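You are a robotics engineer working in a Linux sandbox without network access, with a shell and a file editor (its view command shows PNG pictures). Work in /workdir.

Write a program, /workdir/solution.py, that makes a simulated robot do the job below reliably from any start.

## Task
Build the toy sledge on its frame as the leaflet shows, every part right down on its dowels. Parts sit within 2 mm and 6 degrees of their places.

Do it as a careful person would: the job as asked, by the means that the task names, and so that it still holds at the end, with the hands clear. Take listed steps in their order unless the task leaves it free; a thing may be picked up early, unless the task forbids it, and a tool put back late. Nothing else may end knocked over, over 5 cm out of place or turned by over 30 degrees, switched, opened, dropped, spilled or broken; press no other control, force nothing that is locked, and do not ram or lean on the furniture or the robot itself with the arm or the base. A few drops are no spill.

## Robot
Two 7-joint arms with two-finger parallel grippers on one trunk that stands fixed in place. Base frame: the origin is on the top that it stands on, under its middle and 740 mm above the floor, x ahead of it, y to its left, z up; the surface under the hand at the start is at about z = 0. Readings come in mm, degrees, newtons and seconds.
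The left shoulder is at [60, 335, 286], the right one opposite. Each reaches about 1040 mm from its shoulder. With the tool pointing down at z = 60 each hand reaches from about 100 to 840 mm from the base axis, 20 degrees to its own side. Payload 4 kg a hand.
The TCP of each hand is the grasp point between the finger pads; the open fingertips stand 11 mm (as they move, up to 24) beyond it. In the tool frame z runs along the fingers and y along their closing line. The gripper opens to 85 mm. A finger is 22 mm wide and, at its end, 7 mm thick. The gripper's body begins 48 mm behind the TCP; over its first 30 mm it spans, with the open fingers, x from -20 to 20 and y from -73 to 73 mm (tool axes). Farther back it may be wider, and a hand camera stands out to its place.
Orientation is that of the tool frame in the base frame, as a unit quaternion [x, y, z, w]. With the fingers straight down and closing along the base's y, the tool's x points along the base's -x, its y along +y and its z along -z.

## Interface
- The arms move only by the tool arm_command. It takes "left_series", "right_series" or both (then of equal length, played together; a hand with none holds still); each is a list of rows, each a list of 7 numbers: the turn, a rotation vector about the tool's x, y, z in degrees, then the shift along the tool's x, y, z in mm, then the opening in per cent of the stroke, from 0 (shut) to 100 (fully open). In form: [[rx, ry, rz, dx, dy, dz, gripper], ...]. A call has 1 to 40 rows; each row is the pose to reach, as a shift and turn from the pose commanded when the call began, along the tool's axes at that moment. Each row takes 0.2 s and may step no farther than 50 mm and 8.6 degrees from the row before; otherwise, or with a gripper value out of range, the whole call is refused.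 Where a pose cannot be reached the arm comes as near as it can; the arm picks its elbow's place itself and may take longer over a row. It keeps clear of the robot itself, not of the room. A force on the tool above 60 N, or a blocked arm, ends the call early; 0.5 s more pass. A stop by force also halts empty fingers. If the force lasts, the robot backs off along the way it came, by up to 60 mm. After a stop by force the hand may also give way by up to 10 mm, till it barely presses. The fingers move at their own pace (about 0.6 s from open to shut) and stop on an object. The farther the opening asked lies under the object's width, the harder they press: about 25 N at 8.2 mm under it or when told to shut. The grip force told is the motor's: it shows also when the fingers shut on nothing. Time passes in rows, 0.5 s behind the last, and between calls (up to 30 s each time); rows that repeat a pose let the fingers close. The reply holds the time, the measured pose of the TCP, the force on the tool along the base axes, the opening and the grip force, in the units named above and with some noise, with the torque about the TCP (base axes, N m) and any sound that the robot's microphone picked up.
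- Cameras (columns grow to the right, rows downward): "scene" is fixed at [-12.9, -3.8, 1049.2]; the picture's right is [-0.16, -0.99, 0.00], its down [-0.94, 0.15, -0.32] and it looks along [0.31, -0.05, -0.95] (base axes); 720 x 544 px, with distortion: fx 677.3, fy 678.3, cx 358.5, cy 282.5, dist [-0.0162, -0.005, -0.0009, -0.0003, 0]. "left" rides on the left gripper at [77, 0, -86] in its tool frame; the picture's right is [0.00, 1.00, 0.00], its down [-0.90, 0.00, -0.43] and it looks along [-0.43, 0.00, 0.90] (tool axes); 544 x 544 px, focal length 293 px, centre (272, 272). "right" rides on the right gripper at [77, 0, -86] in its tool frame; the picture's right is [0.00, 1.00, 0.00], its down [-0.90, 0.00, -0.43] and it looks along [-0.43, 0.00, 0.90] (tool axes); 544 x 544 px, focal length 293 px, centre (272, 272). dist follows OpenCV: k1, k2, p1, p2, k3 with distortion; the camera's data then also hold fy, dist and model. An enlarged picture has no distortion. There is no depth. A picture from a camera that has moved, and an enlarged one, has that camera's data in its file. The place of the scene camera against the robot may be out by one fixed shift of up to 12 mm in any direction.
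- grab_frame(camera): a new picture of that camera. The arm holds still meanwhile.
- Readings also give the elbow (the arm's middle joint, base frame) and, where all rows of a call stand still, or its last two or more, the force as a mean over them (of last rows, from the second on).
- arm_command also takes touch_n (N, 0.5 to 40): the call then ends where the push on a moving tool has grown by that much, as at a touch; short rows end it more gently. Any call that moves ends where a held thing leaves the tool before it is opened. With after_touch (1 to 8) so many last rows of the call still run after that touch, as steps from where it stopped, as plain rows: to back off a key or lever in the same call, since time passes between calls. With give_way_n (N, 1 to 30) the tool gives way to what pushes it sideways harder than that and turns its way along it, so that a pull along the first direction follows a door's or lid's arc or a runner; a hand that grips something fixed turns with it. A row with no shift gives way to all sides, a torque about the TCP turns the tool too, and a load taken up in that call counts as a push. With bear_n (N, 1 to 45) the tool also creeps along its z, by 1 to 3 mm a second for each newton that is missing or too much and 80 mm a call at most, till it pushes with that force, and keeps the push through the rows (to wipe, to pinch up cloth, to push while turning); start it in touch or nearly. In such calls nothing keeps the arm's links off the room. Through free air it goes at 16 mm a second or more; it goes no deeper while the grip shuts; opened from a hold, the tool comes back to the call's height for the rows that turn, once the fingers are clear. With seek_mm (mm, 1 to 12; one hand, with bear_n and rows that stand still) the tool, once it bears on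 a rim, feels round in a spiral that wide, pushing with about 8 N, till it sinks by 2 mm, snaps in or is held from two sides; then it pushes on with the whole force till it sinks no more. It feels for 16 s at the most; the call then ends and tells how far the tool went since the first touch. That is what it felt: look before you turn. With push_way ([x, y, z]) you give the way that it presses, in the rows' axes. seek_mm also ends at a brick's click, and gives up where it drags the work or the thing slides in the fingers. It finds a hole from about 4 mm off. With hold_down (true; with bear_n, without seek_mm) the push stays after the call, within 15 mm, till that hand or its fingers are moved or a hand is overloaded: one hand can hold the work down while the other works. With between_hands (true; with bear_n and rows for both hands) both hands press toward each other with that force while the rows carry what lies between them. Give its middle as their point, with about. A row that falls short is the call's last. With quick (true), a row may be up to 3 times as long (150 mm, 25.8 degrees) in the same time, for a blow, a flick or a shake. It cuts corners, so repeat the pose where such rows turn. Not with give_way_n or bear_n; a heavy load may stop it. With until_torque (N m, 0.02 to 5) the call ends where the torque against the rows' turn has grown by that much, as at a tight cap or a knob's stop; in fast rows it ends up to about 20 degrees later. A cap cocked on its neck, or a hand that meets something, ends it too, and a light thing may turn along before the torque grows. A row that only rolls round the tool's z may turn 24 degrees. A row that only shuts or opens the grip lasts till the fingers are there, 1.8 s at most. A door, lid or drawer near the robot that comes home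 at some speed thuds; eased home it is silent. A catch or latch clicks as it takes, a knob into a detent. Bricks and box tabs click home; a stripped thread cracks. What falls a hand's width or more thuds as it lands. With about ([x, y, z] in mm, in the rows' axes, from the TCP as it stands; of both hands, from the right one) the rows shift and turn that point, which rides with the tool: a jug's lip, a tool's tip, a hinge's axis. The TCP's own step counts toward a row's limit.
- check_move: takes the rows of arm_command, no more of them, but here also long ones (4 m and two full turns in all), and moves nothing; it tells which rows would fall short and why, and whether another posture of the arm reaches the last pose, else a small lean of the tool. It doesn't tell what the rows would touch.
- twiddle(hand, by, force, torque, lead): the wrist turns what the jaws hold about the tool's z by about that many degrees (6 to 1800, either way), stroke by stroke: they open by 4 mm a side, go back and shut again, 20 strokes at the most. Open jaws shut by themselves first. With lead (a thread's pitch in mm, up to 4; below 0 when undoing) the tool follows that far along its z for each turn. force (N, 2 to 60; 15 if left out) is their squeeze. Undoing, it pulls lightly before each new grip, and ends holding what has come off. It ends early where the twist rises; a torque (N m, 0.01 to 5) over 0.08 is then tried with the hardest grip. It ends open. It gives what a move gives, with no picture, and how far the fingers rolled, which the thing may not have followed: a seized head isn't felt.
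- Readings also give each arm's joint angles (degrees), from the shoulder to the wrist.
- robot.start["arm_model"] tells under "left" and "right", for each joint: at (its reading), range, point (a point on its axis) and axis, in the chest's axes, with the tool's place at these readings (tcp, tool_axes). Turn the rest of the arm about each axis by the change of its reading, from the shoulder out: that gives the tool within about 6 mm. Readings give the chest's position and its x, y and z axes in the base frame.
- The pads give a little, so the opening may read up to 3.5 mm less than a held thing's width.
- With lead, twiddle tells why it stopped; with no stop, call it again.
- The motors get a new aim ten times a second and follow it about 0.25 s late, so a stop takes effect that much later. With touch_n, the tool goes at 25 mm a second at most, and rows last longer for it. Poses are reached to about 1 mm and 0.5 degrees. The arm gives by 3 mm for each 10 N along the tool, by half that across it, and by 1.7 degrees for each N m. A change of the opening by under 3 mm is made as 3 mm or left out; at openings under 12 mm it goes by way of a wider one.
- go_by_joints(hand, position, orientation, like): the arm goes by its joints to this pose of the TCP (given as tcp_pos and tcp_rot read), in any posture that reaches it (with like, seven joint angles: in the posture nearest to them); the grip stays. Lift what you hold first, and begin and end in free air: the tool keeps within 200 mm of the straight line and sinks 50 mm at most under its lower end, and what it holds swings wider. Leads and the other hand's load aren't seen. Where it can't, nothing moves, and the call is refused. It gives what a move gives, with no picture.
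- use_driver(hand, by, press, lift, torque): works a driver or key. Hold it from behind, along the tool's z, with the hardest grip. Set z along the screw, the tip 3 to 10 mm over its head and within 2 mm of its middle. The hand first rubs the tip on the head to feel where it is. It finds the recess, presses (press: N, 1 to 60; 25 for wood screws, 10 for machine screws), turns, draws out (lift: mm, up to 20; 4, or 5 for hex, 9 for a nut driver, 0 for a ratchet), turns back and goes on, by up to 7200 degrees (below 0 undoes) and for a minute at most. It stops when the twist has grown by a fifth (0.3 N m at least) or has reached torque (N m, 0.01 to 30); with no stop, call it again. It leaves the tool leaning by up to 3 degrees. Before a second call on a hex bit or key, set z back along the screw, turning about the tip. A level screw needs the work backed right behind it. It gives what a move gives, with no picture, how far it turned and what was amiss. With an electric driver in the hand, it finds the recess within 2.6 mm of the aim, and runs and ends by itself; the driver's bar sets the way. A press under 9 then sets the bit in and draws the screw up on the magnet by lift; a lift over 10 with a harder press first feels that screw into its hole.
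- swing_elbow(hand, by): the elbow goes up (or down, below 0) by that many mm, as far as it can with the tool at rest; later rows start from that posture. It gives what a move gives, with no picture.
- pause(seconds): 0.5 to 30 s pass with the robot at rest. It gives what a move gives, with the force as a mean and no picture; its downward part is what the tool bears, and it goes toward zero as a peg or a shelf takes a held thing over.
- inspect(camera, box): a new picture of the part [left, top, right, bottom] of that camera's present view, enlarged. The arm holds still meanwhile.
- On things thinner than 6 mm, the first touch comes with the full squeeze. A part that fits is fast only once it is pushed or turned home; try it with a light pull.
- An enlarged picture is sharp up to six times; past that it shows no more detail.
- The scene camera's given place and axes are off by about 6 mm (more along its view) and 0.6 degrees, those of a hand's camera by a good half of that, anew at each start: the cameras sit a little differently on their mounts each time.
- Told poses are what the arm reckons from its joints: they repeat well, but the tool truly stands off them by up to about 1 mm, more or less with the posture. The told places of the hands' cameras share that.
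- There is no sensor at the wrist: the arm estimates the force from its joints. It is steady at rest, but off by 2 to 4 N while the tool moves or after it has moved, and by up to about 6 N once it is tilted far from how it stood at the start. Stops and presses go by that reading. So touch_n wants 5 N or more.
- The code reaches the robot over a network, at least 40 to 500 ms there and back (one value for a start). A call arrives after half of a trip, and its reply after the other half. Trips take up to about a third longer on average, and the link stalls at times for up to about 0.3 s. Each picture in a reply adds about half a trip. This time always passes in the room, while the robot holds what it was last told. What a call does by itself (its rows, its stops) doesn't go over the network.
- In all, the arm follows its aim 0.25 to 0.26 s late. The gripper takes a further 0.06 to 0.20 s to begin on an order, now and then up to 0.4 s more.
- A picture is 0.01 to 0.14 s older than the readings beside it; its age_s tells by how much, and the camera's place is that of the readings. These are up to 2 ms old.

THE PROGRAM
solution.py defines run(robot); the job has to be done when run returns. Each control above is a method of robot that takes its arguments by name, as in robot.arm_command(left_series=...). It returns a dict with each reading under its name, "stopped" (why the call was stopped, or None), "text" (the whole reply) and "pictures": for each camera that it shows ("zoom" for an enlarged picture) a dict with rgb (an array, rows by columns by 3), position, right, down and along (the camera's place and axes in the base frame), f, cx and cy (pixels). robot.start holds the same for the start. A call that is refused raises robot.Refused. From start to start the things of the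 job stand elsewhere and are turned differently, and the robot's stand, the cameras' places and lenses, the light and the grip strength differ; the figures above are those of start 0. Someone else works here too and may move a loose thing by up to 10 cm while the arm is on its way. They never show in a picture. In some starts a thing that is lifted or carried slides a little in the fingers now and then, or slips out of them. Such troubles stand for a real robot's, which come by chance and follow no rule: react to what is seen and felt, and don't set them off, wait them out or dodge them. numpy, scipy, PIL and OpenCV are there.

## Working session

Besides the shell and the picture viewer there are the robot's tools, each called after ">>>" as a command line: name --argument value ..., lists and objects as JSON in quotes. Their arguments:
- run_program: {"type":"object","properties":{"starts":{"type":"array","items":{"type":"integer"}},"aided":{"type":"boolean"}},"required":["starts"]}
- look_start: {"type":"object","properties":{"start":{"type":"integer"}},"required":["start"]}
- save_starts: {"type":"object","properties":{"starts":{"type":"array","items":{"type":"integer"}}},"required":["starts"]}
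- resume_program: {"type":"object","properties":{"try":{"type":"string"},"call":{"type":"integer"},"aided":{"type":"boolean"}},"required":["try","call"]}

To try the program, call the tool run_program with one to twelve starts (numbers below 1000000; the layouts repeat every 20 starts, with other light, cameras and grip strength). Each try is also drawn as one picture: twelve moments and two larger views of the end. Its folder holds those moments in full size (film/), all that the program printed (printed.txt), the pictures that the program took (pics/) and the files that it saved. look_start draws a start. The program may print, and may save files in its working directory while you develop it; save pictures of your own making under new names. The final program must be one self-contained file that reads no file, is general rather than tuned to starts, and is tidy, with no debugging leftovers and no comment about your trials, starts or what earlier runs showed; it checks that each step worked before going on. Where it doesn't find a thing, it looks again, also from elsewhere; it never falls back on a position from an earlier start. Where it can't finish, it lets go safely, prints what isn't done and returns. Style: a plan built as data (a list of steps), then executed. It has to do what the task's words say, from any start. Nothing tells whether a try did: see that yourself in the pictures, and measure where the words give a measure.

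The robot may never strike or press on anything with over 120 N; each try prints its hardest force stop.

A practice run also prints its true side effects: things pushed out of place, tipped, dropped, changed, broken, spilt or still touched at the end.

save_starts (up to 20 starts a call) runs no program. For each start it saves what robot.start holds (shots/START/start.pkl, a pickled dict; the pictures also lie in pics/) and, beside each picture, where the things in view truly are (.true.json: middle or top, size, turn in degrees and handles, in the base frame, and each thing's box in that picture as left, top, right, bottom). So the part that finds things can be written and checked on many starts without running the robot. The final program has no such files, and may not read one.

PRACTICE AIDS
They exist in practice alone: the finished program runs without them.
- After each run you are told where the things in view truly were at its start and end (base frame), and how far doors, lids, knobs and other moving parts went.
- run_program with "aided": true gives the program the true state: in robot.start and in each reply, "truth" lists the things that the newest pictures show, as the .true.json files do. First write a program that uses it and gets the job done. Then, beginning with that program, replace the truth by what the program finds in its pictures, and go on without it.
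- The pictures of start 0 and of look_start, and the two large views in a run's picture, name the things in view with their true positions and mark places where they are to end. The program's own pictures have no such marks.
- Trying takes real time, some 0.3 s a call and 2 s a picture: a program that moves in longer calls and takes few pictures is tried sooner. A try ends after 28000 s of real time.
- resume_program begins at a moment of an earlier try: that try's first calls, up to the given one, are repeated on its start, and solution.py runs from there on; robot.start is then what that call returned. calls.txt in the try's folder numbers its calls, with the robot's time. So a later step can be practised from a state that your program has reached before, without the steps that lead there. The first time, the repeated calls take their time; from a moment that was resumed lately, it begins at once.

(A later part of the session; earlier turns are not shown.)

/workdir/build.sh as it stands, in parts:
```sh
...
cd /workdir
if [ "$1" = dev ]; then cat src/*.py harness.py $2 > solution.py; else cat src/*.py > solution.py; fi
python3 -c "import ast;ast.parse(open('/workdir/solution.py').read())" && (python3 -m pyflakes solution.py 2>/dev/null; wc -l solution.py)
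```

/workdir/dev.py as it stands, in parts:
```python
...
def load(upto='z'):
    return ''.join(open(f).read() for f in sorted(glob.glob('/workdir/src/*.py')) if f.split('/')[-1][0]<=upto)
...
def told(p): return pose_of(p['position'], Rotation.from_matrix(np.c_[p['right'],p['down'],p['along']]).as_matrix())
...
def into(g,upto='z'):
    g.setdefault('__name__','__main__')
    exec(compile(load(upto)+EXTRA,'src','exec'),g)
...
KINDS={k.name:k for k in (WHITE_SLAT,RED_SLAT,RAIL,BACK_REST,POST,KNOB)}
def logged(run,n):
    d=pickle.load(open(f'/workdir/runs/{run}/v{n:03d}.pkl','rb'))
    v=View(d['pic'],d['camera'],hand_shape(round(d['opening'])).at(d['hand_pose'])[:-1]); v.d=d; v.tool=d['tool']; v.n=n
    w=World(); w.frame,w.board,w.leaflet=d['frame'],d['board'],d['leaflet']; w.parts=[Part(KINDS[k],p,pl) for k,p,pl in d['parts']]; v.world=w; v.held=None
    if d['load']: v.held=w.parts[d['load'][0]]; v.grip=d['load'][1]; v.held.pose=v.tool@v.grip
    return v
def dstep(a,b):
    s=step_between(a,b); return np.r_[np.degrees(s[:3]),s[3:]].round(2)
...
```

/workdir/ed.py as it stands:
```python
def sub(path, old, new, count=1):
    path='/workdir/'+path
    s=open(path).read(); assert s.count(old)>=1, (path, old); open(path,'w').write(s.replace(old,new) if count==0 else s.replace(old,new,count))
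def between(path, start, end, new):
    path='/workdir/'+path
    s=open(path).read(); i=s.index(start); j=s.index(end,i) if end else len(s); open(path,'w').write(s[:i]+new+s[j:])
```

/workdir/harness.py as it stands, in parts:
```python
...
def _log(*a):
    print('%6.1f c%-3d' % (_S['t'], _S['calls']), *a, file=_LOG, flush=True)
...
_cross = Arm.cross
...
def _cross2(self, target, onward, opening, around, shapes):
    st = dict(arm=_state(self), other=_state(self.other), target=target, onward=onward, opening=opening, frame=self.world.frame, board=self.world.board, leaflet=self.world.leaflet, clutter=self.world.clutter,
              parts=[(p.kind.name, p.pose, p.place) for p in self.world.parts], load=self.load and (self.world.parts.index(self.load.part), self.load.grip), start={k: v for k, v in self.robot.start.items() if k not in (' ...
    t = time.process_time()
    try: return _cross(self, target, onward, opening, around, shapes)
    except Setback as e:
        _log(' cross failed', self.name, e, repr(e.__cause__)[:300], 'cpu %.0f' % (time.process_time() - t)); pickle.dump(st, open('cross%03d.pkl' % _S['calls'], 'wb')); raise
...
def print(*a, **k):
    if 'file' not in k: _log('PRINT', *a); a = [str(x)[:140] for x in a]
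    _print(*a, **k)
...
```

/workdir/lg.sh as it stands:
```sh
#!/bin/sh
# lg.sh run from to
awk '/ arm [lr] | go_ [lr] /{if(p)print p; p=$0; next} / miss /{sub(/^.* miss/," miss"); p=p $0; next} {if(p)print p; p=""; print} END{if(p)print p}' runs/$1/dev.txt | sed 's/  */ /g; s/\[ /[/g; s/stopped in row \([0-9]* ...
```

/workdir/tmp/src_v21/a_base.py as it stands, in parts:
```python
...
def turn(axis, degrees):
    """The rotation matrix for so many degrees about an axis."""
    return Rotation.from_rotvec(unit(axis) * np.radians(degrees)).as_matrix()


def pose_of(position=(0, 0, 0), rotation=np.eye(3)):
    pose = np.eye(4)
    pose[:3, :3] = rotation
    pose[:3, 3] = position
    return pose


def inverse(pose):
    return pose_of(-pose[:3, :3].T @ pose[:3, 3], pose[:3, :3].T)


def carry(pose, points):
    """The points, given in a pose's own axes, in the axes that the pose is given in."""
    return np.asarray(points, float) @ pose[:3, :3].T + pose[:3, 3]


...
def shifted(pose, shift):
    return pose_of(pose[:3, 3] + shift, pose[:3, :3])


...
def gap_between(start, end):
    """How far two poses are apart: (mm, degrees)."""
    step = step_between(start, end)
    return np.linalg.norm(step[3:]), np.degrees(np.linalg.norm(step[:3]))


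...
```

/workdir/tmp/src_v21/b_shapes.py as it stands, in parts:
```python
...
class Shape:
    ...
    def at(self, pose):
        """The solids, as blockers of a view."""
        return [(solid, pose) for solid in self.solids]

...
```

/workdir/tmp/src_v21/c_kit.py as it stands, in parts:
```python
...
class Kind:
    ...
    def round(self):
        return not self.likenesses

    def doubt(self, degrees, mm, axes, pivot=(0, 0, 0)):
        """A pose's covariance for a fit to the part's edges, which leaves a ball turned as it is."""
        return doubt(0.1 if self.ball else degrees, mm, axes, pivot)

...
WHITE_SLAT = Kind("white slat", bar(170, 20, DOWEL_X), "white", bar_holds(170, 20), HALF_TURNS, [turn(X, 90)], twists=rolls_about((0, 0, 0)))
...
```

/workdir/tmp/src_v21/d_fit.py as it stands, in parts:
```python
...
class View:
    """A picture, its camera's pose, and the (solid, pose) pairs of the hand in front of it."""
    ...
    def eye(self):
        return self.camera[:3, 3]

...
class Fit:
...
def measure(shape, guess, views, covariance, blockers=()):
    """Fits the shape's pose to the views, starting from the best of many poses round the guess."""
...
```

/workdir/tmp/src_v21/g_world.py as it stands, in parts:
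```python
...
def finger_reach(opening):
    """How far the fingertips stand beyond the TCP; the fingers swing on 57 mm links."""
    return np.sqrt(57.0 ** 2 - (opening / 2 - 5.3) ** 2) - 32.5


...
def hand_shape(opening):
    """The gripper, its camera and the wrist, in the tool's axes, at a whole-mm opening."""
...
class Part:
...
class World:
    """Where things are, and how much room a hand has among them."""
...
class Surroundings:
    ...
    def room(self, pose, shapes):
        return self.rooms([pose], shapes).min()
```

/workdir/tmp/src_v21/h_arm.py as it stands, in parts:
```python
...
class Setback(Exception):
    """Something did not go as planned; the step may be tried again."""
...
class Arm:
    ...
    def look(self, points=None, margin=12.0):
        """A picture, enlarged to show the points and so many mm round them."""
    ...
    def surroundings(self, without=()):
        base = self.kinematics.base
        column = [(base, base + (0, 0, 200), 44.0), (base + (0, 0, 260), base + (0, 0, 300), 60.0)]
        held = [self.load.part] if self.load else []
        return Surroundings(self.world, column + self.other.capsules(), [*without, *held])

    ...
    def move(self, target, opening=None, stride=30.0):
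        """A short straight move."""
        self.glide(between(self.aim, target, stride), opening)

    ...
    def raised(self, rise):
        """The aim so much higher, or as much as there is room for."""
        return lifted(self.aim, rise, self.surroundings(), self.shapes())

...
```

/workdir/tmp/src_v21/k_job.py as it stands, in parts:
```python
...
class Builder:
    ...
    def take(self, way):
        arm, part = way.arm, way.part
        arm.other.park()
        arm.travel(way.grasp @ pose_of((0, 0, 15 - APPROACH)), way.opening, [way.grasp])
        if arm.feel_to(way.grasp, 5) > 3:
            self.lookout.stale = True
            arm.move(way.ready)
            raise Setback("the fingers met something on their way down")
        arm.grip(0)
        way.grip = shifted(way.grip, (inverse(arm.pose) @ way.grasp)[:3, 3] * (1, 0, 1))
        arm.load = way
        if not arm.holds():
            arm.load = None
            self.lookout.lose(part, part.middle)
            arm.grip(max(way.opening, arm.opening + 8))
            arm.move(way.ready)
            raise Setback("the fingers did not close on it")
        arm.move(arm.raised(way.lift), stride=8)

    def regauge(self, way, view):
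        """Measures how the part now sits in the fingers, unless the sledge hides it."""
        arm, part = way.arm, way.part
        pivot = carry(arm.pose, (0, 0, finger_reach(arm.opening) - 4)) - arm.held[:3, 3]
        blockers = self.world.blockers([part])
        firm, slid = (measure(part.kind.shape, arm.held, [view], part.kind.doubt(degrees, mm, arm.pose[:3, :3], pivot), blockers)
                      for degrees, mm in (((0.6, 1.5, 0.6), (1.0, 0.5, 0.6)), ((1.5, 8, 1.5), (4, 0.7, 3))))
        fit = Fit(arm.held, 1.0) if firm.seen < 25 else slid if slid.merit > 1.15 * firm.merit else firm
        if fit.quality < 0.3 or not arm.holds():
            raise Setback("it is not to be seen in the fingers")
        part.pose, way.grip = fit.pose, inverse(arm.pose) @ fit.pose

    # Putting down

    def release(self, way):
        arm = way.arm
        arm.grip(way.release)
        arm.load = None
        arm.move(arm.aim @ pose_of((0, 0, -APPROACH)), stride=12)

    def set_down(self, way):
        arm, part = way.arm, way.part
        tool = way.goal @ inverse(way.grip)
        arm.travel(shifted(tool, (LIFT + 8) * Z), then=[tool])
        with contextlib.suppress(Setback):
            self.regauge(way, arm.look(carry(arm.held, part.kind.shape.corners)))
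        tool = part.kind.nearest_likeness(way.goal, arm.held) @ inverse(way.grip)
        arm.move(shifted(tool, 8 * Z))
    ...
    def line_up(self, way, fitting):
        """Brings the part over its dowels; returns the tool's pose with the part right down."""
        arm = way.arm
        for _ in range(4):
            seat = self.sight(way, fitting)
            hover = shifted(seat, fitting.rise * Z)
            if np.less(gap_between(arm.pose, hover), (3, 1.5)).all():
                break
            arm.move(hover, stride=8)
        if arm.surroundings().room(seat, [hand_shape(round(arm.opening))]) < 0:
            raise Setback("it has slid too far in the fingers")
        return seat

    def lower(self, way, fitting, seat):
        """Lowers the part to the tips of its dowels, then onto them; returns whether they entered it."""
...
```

```bash
cd /workdir && python3 - <<'E'
from ed import sub,between
between('src/k_job.py','''        arm.move(arm.raised(way.lift), stride=8)
''','    # Putting down','''        arm.move(arm.raised(way.lift), stride=8)
        if not part.kind.round:
            intended = way.grip
            with contextlib.suppress(Setback):
                self.regauge(way, arm.look(carry(arm.held, part.kind.shape.corners)))
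            if gap_between(intended, way.grip)[0] > 12:
                raise Setback("it is not held where it should be")

    def regauge(self, way, view):
        """Measures how the part now sits in the fingers, unless the sledge hides it. A bar that
        fits poorly is also tried all along its length, since its sides look the same anywhere."""
        arm, part = way.arm, way.part
        pad, blockers = carry(arm.pose, (0, 0, finger_reach(arm.opening) - 4)), self.world.blockers([part])

        def measured(guess, degrees, mm):
            return measure(part.kind.shape, guess, [view], part.kind.doubt(degrees, mm, arm.pose[:3, :3], pad - guess[:3, 3]), blockers)

        firm, slid = measured(arm.held, (0.6, 1.5, 0.6), (1.0, 0.5, 0.6)), measured(arm.held, (1.5, 8, 1.5), (4, 0.7, 3))
        fit = Fit(arm.held, 1.0) if firm.seen < 25 else slid if slid.merit > 1.15 * firm.merit else firm
        if fit.quality < 0.85 and not part.kind.round:
            middle, reach = carry(inverse(arm.held), pad)[0], part.kind.shape.radius + 6
            guesses = [arm.held @ pose_of(along * X) for along in np.arange(middle - reach, middle + reach, 9)]
            far = max((measured(guess, (1.5, 4, 1.5), (4, 1.5, 2)) for guess in guesses), key=lambda fit: fit.worth)
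            fit = far if far.quality > 0.75 and far.worth > 1.2 * fit.worth else fit
        if fit.quality < 0.3 or not arm.holds():
            raise Setback("it is not to be seen in the fingers")
        part.pose, way.grip = fit.pose, inverse(arm.pose) @ fit.pose

''')
sub('src/k_job.py','''            if np.less(gap_between(arm.pose, hover), (3, 1.5)).all():
                break
            arm.move(hover, stride=8)
        if arm.surroundings().room(seat, [hand_shape(round(arm.opening))]) < 0:
            raise Setback("it has slid too far in the fingers")
''','''            off = gap_between(arm.pose, hover)
            if off[0] > 30 or np.less(off, (3, 1.5)).all():
                break
            arm.move(hover, stride=8)
        if off[0] > 30 or arm.surroundings().room(seat, [hand_shape(round(arm.opening))]) < 0:
            raise Setback("it has slid too far in the fingers")
''')
E
cat > t41.py <<'E'
import dev,sys,glob,json,types; dev.into(globals())
from PIL import Image
class A:
    def __init__(s,tool,opening,way): s.pose,s.opening,s.way=tool,opening,way
    held=property(lambda s:s.pose@s.way.grip)
    def holds(s): return True
def go(world,part,tool,opening,grip,view):
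    way=types.SimpleNamespace(part=part,grip=grip); way.arm=A(tool,opening,way); b=types.SimpleNamespace(world=world); t=time.time()
    try: Builder.regauge(b,way,view)
    except Setback as e: return None,time.time()-t
    return way.grip,time.time()-t
if sys.argv[1]=='57':
    ref=logged('019_start45',27)
    for name in ('067','070','077','088','099'):
        d=json.load(open(f'runs/021_start57/pics/{name}_zoom.json')); d['rgb']=np.array(Image.open(f'runs/021_start57/pics/{name}_zoom.png').convert('RGB'))
        cam=told(d); tool=cam@inverse(ref.d['mount']); v=View(d,cam,hand_shape(19).at(tool)[:-1])
        w=World(); w.frame=pose_of((414,-24,57),turn(Z,-90)); p=Part(WHITE_SLAT,np.eye(4)); w.parts=[p]
        grip=pose_of((0,0,finger_reach(20)-2.5),np.diag([1.,-1,-1]))
        g,t=go(w,p,tool,19,grip,v); print(name,g is not None and dstep(grip,g),'%.1fs'%t)
else:
  for run in sys.argv[1:]:
    out=[]; rng=np.random.default_rng(0); n_ok=0
    for f in sorted(glob.glob(f'runs/{run}/v*.pkl')):
        n=int(f[-7:-4]); d=pickle.load(open(f,'rb'))
        if not d['load'] or KINDS[d['parts'][d['load'][0]][0]].round: continue
        v=logged(run,n); p=v.held
        g,t=go(v.world,p,v.tool,d['opening'],v.grip,v)
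        if g is None or gap_between(g,v.grip)[0]>3: out.append('%d %s PLAIN %s %.0fs'%(n,p.kind.name,g is not None and dstep(v.grip,g),t))
        if g is None: continue
        dx=rng.uniform(10,p.kind.shape.radius-30)*rng.choice([-1,1])
        g2,t2=go(v.world,p,v.tool,d['opening'],g@pose_of(dx*X),v)
        if g2 is None or gap_between(g,g2)[0]>0.7: out.append('%d %s dx%.0f %s'%(n,p.kind.name,dx,g2 is not None and dstep(g,g2)))
        else: n_ok+=1
    print(run,'ok',n_ok,*out,sep='\n  ',flush=True)
E
python3 t41.py 57; (timeout 500 python3 t41.py 019_start40 019_start42 020_start21 020_start24 > tmp/a.txt &); timeout 500 python3 t41.py 019_start46 019_start48 020_start25 020_start28 > tmp/b.txt; sleep 20; cat tmp/a.txt tmp/b.txt
```

```text
067 [ 0.12  0.58 -0.34 65.79 -2.55  2.39] 3.6s
070 [-0.08  0.56 -0.32 65.82 -2.5   2.38] 4.1s
077 [ 0.28  9.14 -0.06 64.64 -2.17 -8.43] 3.8s
088 [ -0.01  16.8   -0.17  64.24  -2.   -22.9 ] 3.5s
099 [ 0.18  9.54  2.85  0.32 -2.12 -1.51] 3.3s
019_start40
  ok
  18
019_start42
  ok
  18
020_start21
  ok
  18
020_start24
  ok
  18
019_start46
  ok
  18
019_start48
  ok
  18
020_start25
  ok
  18
020_start28
  ok
  18
  95 side rail dx-19 [  0.01   0.68  -0.01 -13.56   0.19 -13.42]
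```

```bash
cd /workdir && python3 - <<'E'
from ed import sub,between
between('src/k_job.py','''            off = gap_between(arm.pose, hover)
''','''        return seat

    def lower''','''            if gap_between(arm.pose, hover)[0] > 30 or arm.surroundings().room(seat, [hand_shape(round(arm.opening))]) < 0:
                raise Setback("it has slid too far in the fingers")
            if np.less(gap_between(arm.pose, hover), (3, 1.5)).all():
                break
            arm.move(hover, stride=8)
''')
sub('harness.py','''    try: return _cross(self, target, onward, opening, around, shapes)
''','''    try:
        ok = _cross(self, target, onward, opening, around, shapes)
        if not ok: _log(' cross failed', self.name, 'cpu %.0f' % (time.process_time() - t)); pickle.dump(st, open('cross%03d.pkl' % _S['calls'], 'wb'))
        return ok
''')
E
cat > drops3.py <<'E'

# ---- dev: take bars off their middles on purpose, to practise noticing it ----
_rng = None; _seen = Counter()
_take = Builder.take
def _off_take(self, way):
    global _rng
    if _rng is None: _rng = np.random.default_rng(int(abs(self.world.frame[0, 3] + self.arms['left'].robot.start['left_tcp_pos'][0]) * 100) + 7)
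    key = (way.part.kind.name, len(self.world.built)); _seen[key] += 1
    if way.part.kind.round or _seen[key] > 1: return _take(self, way)
    if _rng.random() < 0.7:
        for _ in range(20):
            d = _rng.uniform(0.35, 0.95) * way.part.kind.shape.radius * _rng.choice([-1, 1]); g = shifted(way.grasp, d * way.part.pose[:3, 0])
            if abs((inverse(way.part.pose) @ g)[0, 3]) < way.part.kind.shape.radius - 4 and way.arm.surroundings().room(g, [hand_shape(round(way.opening))]) > 1:
                _log('OFFSET grasp %.0f' % d); way.grasp = g; break
        return _take(self, way)
    _take(self, way)
    d = _rng.uniform(12, 35) * _rng.choice([-1, 1]); _log('OFFSET belief %.0f' % d); way.grip = way.grip @ pose_of(d * X)
Builder.take = _off_take
E
sed -n '/def line_up/,/return seat/p' src/k_job.py; ./build.sh dev drops3.py
```

```text
    def line_up(self, way, fitting):
        """Brings the part over its dowels; returns the tool's pose with the part right down."""
        arm = way.arm
        for _ in range(4):
            seat = self.sight(way, fitting)
            hover = shifted(seat, fitting.rise * Z)
            if gap_between(arm.pose, hover)[0] > 30 or arm.surroundings().room(seat, [hand_shape(round(arm.opening))]) < 0:
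                raise Setback("it has slid too far in the fingers")
            if np.less(gap_between(arm.pose, hover), (3, 1.5)).all():
                break
            arm.move(hover, stride=8)
        return seat
2504 solution.py
```

>>> run_program --starts '[57,56,23]' --aided true

```text
start 57: the program ran to its end; ended at 972 s after 426 calls; force stops 0; side effects: none; picture: runs/022_start57/film.png
truly, at the start (base frame, mm): deck slat middle [337.0, 236.0, 14.0], turned -90.0 degrees; deck slat middle [272.0, 204.0, 14.0], turned 85.0 degrees; deck slat middle [526.0, 285.0, 14.0], turned 115.0 degrees; turned post middle [273.0, -206.0, 39.0], turned 31.0 degrees; turned post middle [132.0, -368.0, 30.0], turned 139.0 degrees; turned post middle [227.0, -316.0, 39.0], turned 117.0 degrees; turned post middle [234.0, -365.0, 39.0], turned -29.0 degrees; side rail middle [354.0, -304.0, 14.0], turned -90.0 degrees; side rail middle [409.0, -304.0, 14.0], turned -90.0 degrees; back rest middle [434.0, 264.0, 30.0], turned -95.0 degrees; glitter knob middle [498.0, -295.0, 19.0], turned -128.0 degrees; glitter knob middle [527.0, -394.0, 19.0], turned 178.0 degrees; sledge leaflet middle [660.0, -49.0, 133.0], turned -91.0 degrees; sledge frame middle [414.0, -36.0, 45.0], turned -90.0 degrees; sledge kit board middle [364.0, -34.0, 9.0], turned -90.0 degrees; red velvet cloth middle [348.0, -556.0, 20.0], its own corners [[416.0, -607.0, 2.0], [376.0, -515.0, 0.0], [349.0, -445.0, 0.0], [281.0, -546.0, 2.0]], 17% lying open
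truly, at the end (base frame, mm): deck slat middle [414.0, -23.0, 62.0], turned -90.0 degrees; deck slat middle [450.0, -23.0, 62.0], turned 90.0 degrees; deck slat middle [378.0, -23.0, 62.0], turned 90.0 degrees; turned post middle [450.0, 33.0, 96.0], turned 105.0 degrees; turned post middle [378.0, -79.0, 96.0], turned 94.0 degrees; turned post middle [450.0, -79.0, 96.0], turned 72.0 degrees; turned post middle [378.0, 33.0, 96.0], turned -43.0 degrees; side rail middle [378.0, -23.0, 112.0], turned -90.0 degrees; side rail middle [450.0, -23.0, 112.0], turned -90.0 degrees; back rest middle [414.0, 33.0, 137.0], turned 180.0 degrees; glitter knob middle [451.0, -79.0, 127.0], turned -123.0 degrees; glitter knob middle [378.0, -78.0, 127.0], turned 179.0 degrees; green t-shirt middle [383.0, 503.0, 32.0], its own corners (two of the hem, then the upper outer ends) [[378.0, 582.0, 1.0], [387.0, 510.0, 1.0], [285.0, 454.0, 1.0], [460.0, 558.0, 1.0]], the middle of its top edge [361.0, 419.0, 5.0], 20% lying open; red velvet cloth middle [348.0, -556.0, 20.0], its own corners [[416.0, -607.0, 2.0], [376.0, -515.0, 0.0], [349.0, -445.0, 0.0], [281.0, -546.0, 2.0]], 17% lying open
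fit the middle slat: it is not held where it should be
fit the left slat: it is not held where it should be
fit the right slat: it is not held where it should be
fit the left rail: the fingers did not close on it
fit the back rest: it has slid too far in the fingers
The sledge is built.
sim 972 s, real 2132 s, 127 pictures

start 56: the program ran to its end; ended at 982 s after 437 calls; force stops 0; side effects: none; picture: runs/022_start56/film.png
truly, at the start (base frame, mm): deck slat middle [287.0, 286.0, 14.0], turned -90.0 degrees; deck slat middle [145.0, 214.0, 12.0], turned -83.0 degrees; deck slat middle [345.0, 286.0, 14.0], turned -90.0 degrees; turned post middle [131.0, -177.0, 30.0], turned 70.0 degrees; turned post middle [133.0, -402.0, 30.0], turned -87.0 degrees; turned post middle [53.0, -239.0, 30.0], turned 61.0 degrees; turned post middle [92.0, -216.0, 30.0], turned -31.0 degrees; side rail middle [277.0, -308.0, 14.0], turned -139.0 degrees; side rail middle [374.0, -246.0, 14.0], turned 75.0 degrees; back rest middle [413.0, 345.0, 30.0], turned -67.0 degrees; glitter knob middle [280.0, -124.0, 19.0], turned 109.0 degrees; glitter knob middle [454.0, -339.0, 19.0], turned -161.0 degrees; sledge frame middle [364.0, 14.0, 45.0], turned -90.0 degrees; green t-shirt middle [333.0, 553.0, 32.0], its own corners (two of the hem, then the upper outer ends) [[329.0, 632.0, 1.0], [337.0, 560.0, 1.0], [235.0, 504.0, 1.0], [410.0, 608.0, 1.0]], the middle of its top edge [311.0, 469.0, 5.0], 20% lying open; sledge leaflet middle [612.0, 50.0, 133.0], turned -90.0 degrees; sledge kit board middle [314.0, 16.0, 9.0], turned -90.0 degrees
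truly, at the end (base frame, mm): deck slat middle [364.0, 26.0, 62.0], turned -90.0 degrees; deck slat middle [328.0, 25.0, 62.0], turned 90.0 degrees; deck slat middle [400.0, 25.0, 62.0], turned -90.0 degrees; turned post middle [328.0, -31.0, 96.0], turned 117.0 degrees; turned post middle [400.0, 81.0, 96.0], turned 108.0 degrees; turned post middle [400.0, -31.0, 96.0], turned 121.0 degrees; turned post middle [328.0, 81.0, 96.0], turned -135.0 degrees; side rail middle [328.0, 25.0, 112.0], turned -90.0 degrees; side rail middle [400.0, 25.0, 112.0], turned 90.0 degrees; back rest middle [364.0, 81.0, 137.0], turned -180.0 degrees; glitter knob middle [329.0, -32.0, 127.0], turned 154.0 degrees; glitter knob middle [400.0, -30.0, 127.0], turned -146.0 degrees; green t-shirt middle [333.0, 553.0, 32.0], its own corners (two of the hem, then the upper outer ends) [[329.0, 632.0, 1.0], [337.0, 560.0, 1.0], [235.0, 504.0, 1.0], [410.0, 608.0, 1.0]], the middle of its top edge [311.0, 469.0, 5.0], 20% lying open; red velvet cloth middle [298.0, -506.0, 20.0], its own corners [[365.0, -557.0, 2.0], [326.0, -465.0, 0.0], [299.0, -395.0, 0.0], [231.0, -496.0, 2.0]], 17% lying open
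fit the left slat: it is not held where it should be
fit the right slat: it is not held where it should be
fit the left rail: it has slid too far in the fingers
fit the right rail: it is not held where it should be
fit the back rest: it is not held where it should be
The sledge is built.
sim 982 s, real 1979 s, 128 pictures

start 23: the program ran to its end; ended at 950 s after 430 calls; force stops 0; side effects: none; picture: runs/022_start23/film.png
truly, at the start (base frame, mm): deck slat middle [277.0, 242.0, 14.0], turned 92.0 degrees; deck slat middle [229.0, 286.0, 14.0], turned -90.0 degrees; deck slat middle [345.0, 286.0, 14.0], turned -90.0 degrees; turned post middle [185.0, -147.0, 39.0], turned 95.0 degrees; turned post middle [107.0, -211.0, 30.0], turned 159.0 degrees; turned post middle [180.0, -216.0, 39.0], turned 113.0 degrees; turned post middle [178.0, -267.0, 39.0], turned 163.0 degrees; side rail middle [282.0, -312.0, 14.0], turned 88.0 degrees; side rail middle [397.0, -323.0, 14.0], turned -4.0 degrees; back rest middle [451.0, 295.0, 30.0], turned -164.0 degrees; glitter knob middle [388.0, -381.0, 19.0], turned -79.0 degrees; glitter knob middle [450.0, -229.0, 19.0], turned -73.0 degrees; sledge leaflet middle [602.0, -40.0, 133.0], turned -92.0 degrees; sledge frame middle [364.0, 14.0, 45.0], turned -90.0 degrees; sledge kit board middle [314.0, 16.0, 9.0], turned -90.0 degrees; green t-shirt middle [333.0, 553.0, 32.0], its own corners (two of the hem, then the upper outer ends) [[328.0, 632.0, 1.0], [337.0, 560.0, 1.0], [235.0, 504.0, 1.0], [410.0, 608.0, 1.0]], the middle of its top edge [311.0, 469.0, 5.0], 20% lying open
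truly, at the end (base frame, mm): deck slat middle [364.0, 27.0, 62.0], turned 90.0 degrees; deck slat middle [328.0, 27.0, 62.0], turned -90.0 degrees; deck slat middle [400.0, 27.0, 62.0], turned -90.0 degrees; turned post middle [400.0, 83.0, 96.0], turned 20.0 degrees; turned post middle [328.0, -29.0, 96.0], turned 69.0 degrees; turned post middle [328.0, 83.0, 96.0], turned 53.0 degrees; turned post middle [400.0, -29.0, 96.0], turned 92.0 degrees; side rail middle [328.0, 26.0, 112.0], turned 90.0 degrees; side rail middle [400.0, 27.0, 112.0], turned 90.0 degrees; back rest middle [364.0, 83.0, 137.0], turned -180.0 degrees; glitter knob middle [328.0, -30.0, 127.0], turned -33.0 degrees; glitter knob middle [400.0, -29.0, 127.0], turned -73.0 degrees; green t-shirt middle [333.0, 553.0, 32.0], its own corners (two of the hem, then the upper outer ends) [[328.0, 632.0, 1.0], [337.0, 560.0, 1.0], [235.0, 504.0, 1.0], [410.0, 608.0, 1.0]], the middle of its top edge [311.0, 469.0, 5.0], 20% lying open; red velvet cloth middle [298.0, -506.0, 20.0], its own corners [[366.0, -557.0, 2.0], [326.0, -465.0, 0.0], [299.0, -395.0, 0.0], [231.0, -496.0, 2.0]], 17% lying open
fit the middle slat: it is not held where it should be
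fit the right slat: it is not held where it should be
fit the left rail: it is not held where it should be
fit the right rail: it is not held where it should be
fit the back rest: it is not held where it should be
The sledge is built.
sim 950 s, real 1938 s, 128 pictures
```

```bash
cd /workdir && grep -c OFFSET runs/022_start*/dev.txt; grep -h "OFFSET\|PRINT" runs/022_start57/dev.txt; t=$(grep "did not close" runs/022_start57/dev.txt | head -1 | awk '{print int($1)}'); ./lg.sh 022_start57 $((t-14)) $((t+45)) | grep -v "measure" | head -50; python3 - <<'E'
from PIL import Image,ImageDraw
import glob,os
fs=sorted(glob.glob('/workdir/runs/021_start55/pics/*.png'))
sel=fs[-24:-4]
W=320; im=Image.new('RGB',(W*5,W*4))
for k,f in enumerate(sel):
    p=Image.open(f).convert('RGB').resize((W,W)); ImageDraw.Draw(p).text((4,4),os.path.basename(f),fill=(255,255,0)); im.paste(p,((k%5)*W,(k//5)*W))
im.save('/workdir/tmp/v.png')
E
```

```text
runs/022_start23/dev.txt:6
runs/022_start56/dev.txt:6
runs/022_start57/dev.txt:5
 140.5 c49  OFFSET grasp 32
 148.2 c54  PRINT fit the middle slat: it is not held where it should be
 227.5 c88  OFFSET grasp -38
 237.0 c93  PRINT fit the left slat: it is not held where it should be
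 380.9 c131 OFFSET grasp 46
 416.6 c136 PRINT fit the right slat: it is not held where it should be
 679.1 c267 PRINT fit the left rail: the fingers did not close on it
 734.1 c306 OFFSET belief 27
 774.8 c330 OFFSET belief 31
 779.6 c332 PRINT fit the back rest: it has slid too far in the fingers
 971.8 c426 PRINT The sledge is built.
 971.8 c426 PRINT sim 972 s, real 2132 s, 127 pictures
 668.7 c259 r 9 [353.2 -303. 130.2] F [1.4 1.2 0.6] w 32.8 0.2 miss [0.08 -0.24 -0.11 0.23 0.74 -0.09]
 668.7 c260 look 76 r f=647
 669.9 c261 r 2 [407.7 -303.6 84.9] F [-0.7 0. 0.1] w 32.8 0.0 miss [-0. -0. -0.19 -0.28 0.12 -0.4 ]
 669.9 c262 look 77 r f=538
 669.9 c262 likeliest side rail [76, 77] 0.44 (([408.5, -305.3, 13.5]), 0)
 669.9 c262 colour share 0.94
 669.9 c262 pinpoint True side rail [408.9 -304.4 13.5] tilt 0
 669.9 c262 way side rail [408.9 -304.4 13.5] right final cost 0.7 90/0 > 90/0 open 33 27 grip [0. 0. 21.96]
 669.9 c262 TAKE side rail
 673.5 c263 r 1 [407.9 -302.8 70.1] F [0.2 -0.3 0.3] w 32.8 0.1 miss [-0. 0. -0.04 0.05 0.57 -0.19]
 675.5 c264 r 7 T8 [408. -303.7 35.5] F [0.9 0.9 1.5] w 32.8 0.0 miss [0. 0. -0.04 0.15 -0.33 0.21]
 676.8 c265 r 1 [407.9 -303.8 35.4] F [0.8 1. 1.3] w 0.0 31.4 miss [0. 0. -0.04 0.05 -0.43 0.11]
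 678.0 c266 r 1 [407.9 -303.8 35.4] F [0.7 1.2 1.3] w 32.8 0.0 miss [0. 0. -0.04 0.05 -0.43 0.11]
 679.1 c267 r 2 [408.3 -303.2 85.7] F [0.4 0.7 -0.3] w 32.8 0.1 miss [0. -0.16 -0.04 0.45 0.17 0.41]
 679.1 c267 take SETBACK the fingers did not close on it
 679.1 c267 PRINT fit the left rail: the fingers did not close on it
 679.1 c267 RECOVER
 681.1 c268 r 6 T8 [408. -303.2 115.4] F [-0.5 0.8 -0.1] w 32.8 0.1 miss [0.01 0.03 -0.04 0.05 0.14 0.01]
 683.2 c269 r 5 [390.2 -333.2 215.4] F [0.3 1.4 -1. ] w 32.8 0.1 miss [-0.14 0.12 -0.02 -0.53 0.11 0.48]
 683.2 c270 look 78 r f=493
 683.2 c270 likeliest side rail [78] 0.40 (([418. , -226. , 13.5]), 0)
 683.2 c270 CONFIRM side rail
 685.9 c271 r 5 [416.9 -251.4 137. ] F [0.7 0. 0.9] w 32.8 0.0 miss [0.11 0.07 0.09 -0.16 -0.15 -0.6 ]
 685.9 c272 look 79 r f=583
 687.3 c273 r 1 [417. -251.4 137.2] F [0.8 -0.2 1.3] w 32.8 0.0 miss [0.2 0.16 0.03 -0.06 -0.14 -0.4 ]
 687.3 c274 look 80 r f=585
 687.3 c274 likeliest side rail [79, 80] 0.47 (([418.7, -222.9, 13.5]), 0)
 687.3 c274 colour share 0.97
 687.3 c274 pinpoint True side rail [417.5 -222.3 13.5] tilt 0
 687.3 c274 APPROACH side rail
 687.3 c274 way side rail [417.5 -222.3 13.5] right final cost 0.6 89/0 > 90/0 open 33 27 grip [0. 0. 21.96]
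 691.4 c275 r 3 [361.9 -221. 130.8] F [0.7 0.9 0.2] w 32.8 0.1 miss [-0.16 0. 0.12 0.43 -0.42 0.51]
 691.4 c276 look 81 r f=652
 692.8 c277 r 2 [416.1 -221.5 84.7] F [-0.6 0.7 -0.5] w 32.8 0.0 miss [-0.08 0.08 0.12 -0.37 -0.17 -0.62]
 692.8 c278 look 82 r f=540
 692.8 c278 likeliest side rail [81, 82] 0.43 (([417. , -222.8, 13.5]), 0)
 692.8 c278 colour share 0.95
 692.8 c278 pinpoint True side rail [417.3 -222.2 13.5] tilt 0
 692.8 c278 way side rail [417.3 -222.2 13.5] right final cost 0.4 89/0 > 90/0 open 33 27 grip [0. 0. 21.96]
 692.8 c278 TAKE side rail
 696.0 c279 r 1 [416.7 -221.3 70.1] F [-0.4 0.8 0.4] w 32.8 0.0 miss [-0.16 0. 0.11 0.4 -0.05 -0.21]
 698.0 c280 r 7 T8 [416.6 -221. 35.1] F [-0.6 1.4 0.6] w 32.8 0.0 miss [-0.16 0. 0.11 0.3 0.25 -0.21]
 699.2 c281 r 1 [416.4 -221.2 34.8] F [-0.5 1.4 0.5] w 14.8 38.7 miss [-0.16 0. 0.11 0.1 0.05 -0.51]
 700.3 c282 r 2 [416.7 -220.8 48. ] F [-0.4 0.9 -0.7] w 14.8 38.2 miss [-0.16 0. 0.11 0.4 0.45 0.69]
 700.3 c283 look 83 r f=471
 705.0 c284 r 12 [449.6 -22.7 170.6] F [0. 0.8 -0.4] w 14.8 38.7 miss [-0.11 0.1 0.04 0.1 0.18 0.4 ]
 705.0 c284 LINE_UP side rail
 705.0 c285 look 84 r f=507
 705.0 c285 sight: tool - seat [-0.54 -0.05 0.24 0.3 0.08 37.76]
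 707.1 c286 r 2 [449. -22.9 156.7] F [1.5 1.2 0.7] w 14.8 38.9 miss [0.23 -0.17 0.18 -0.18 0.1 0.07]
```

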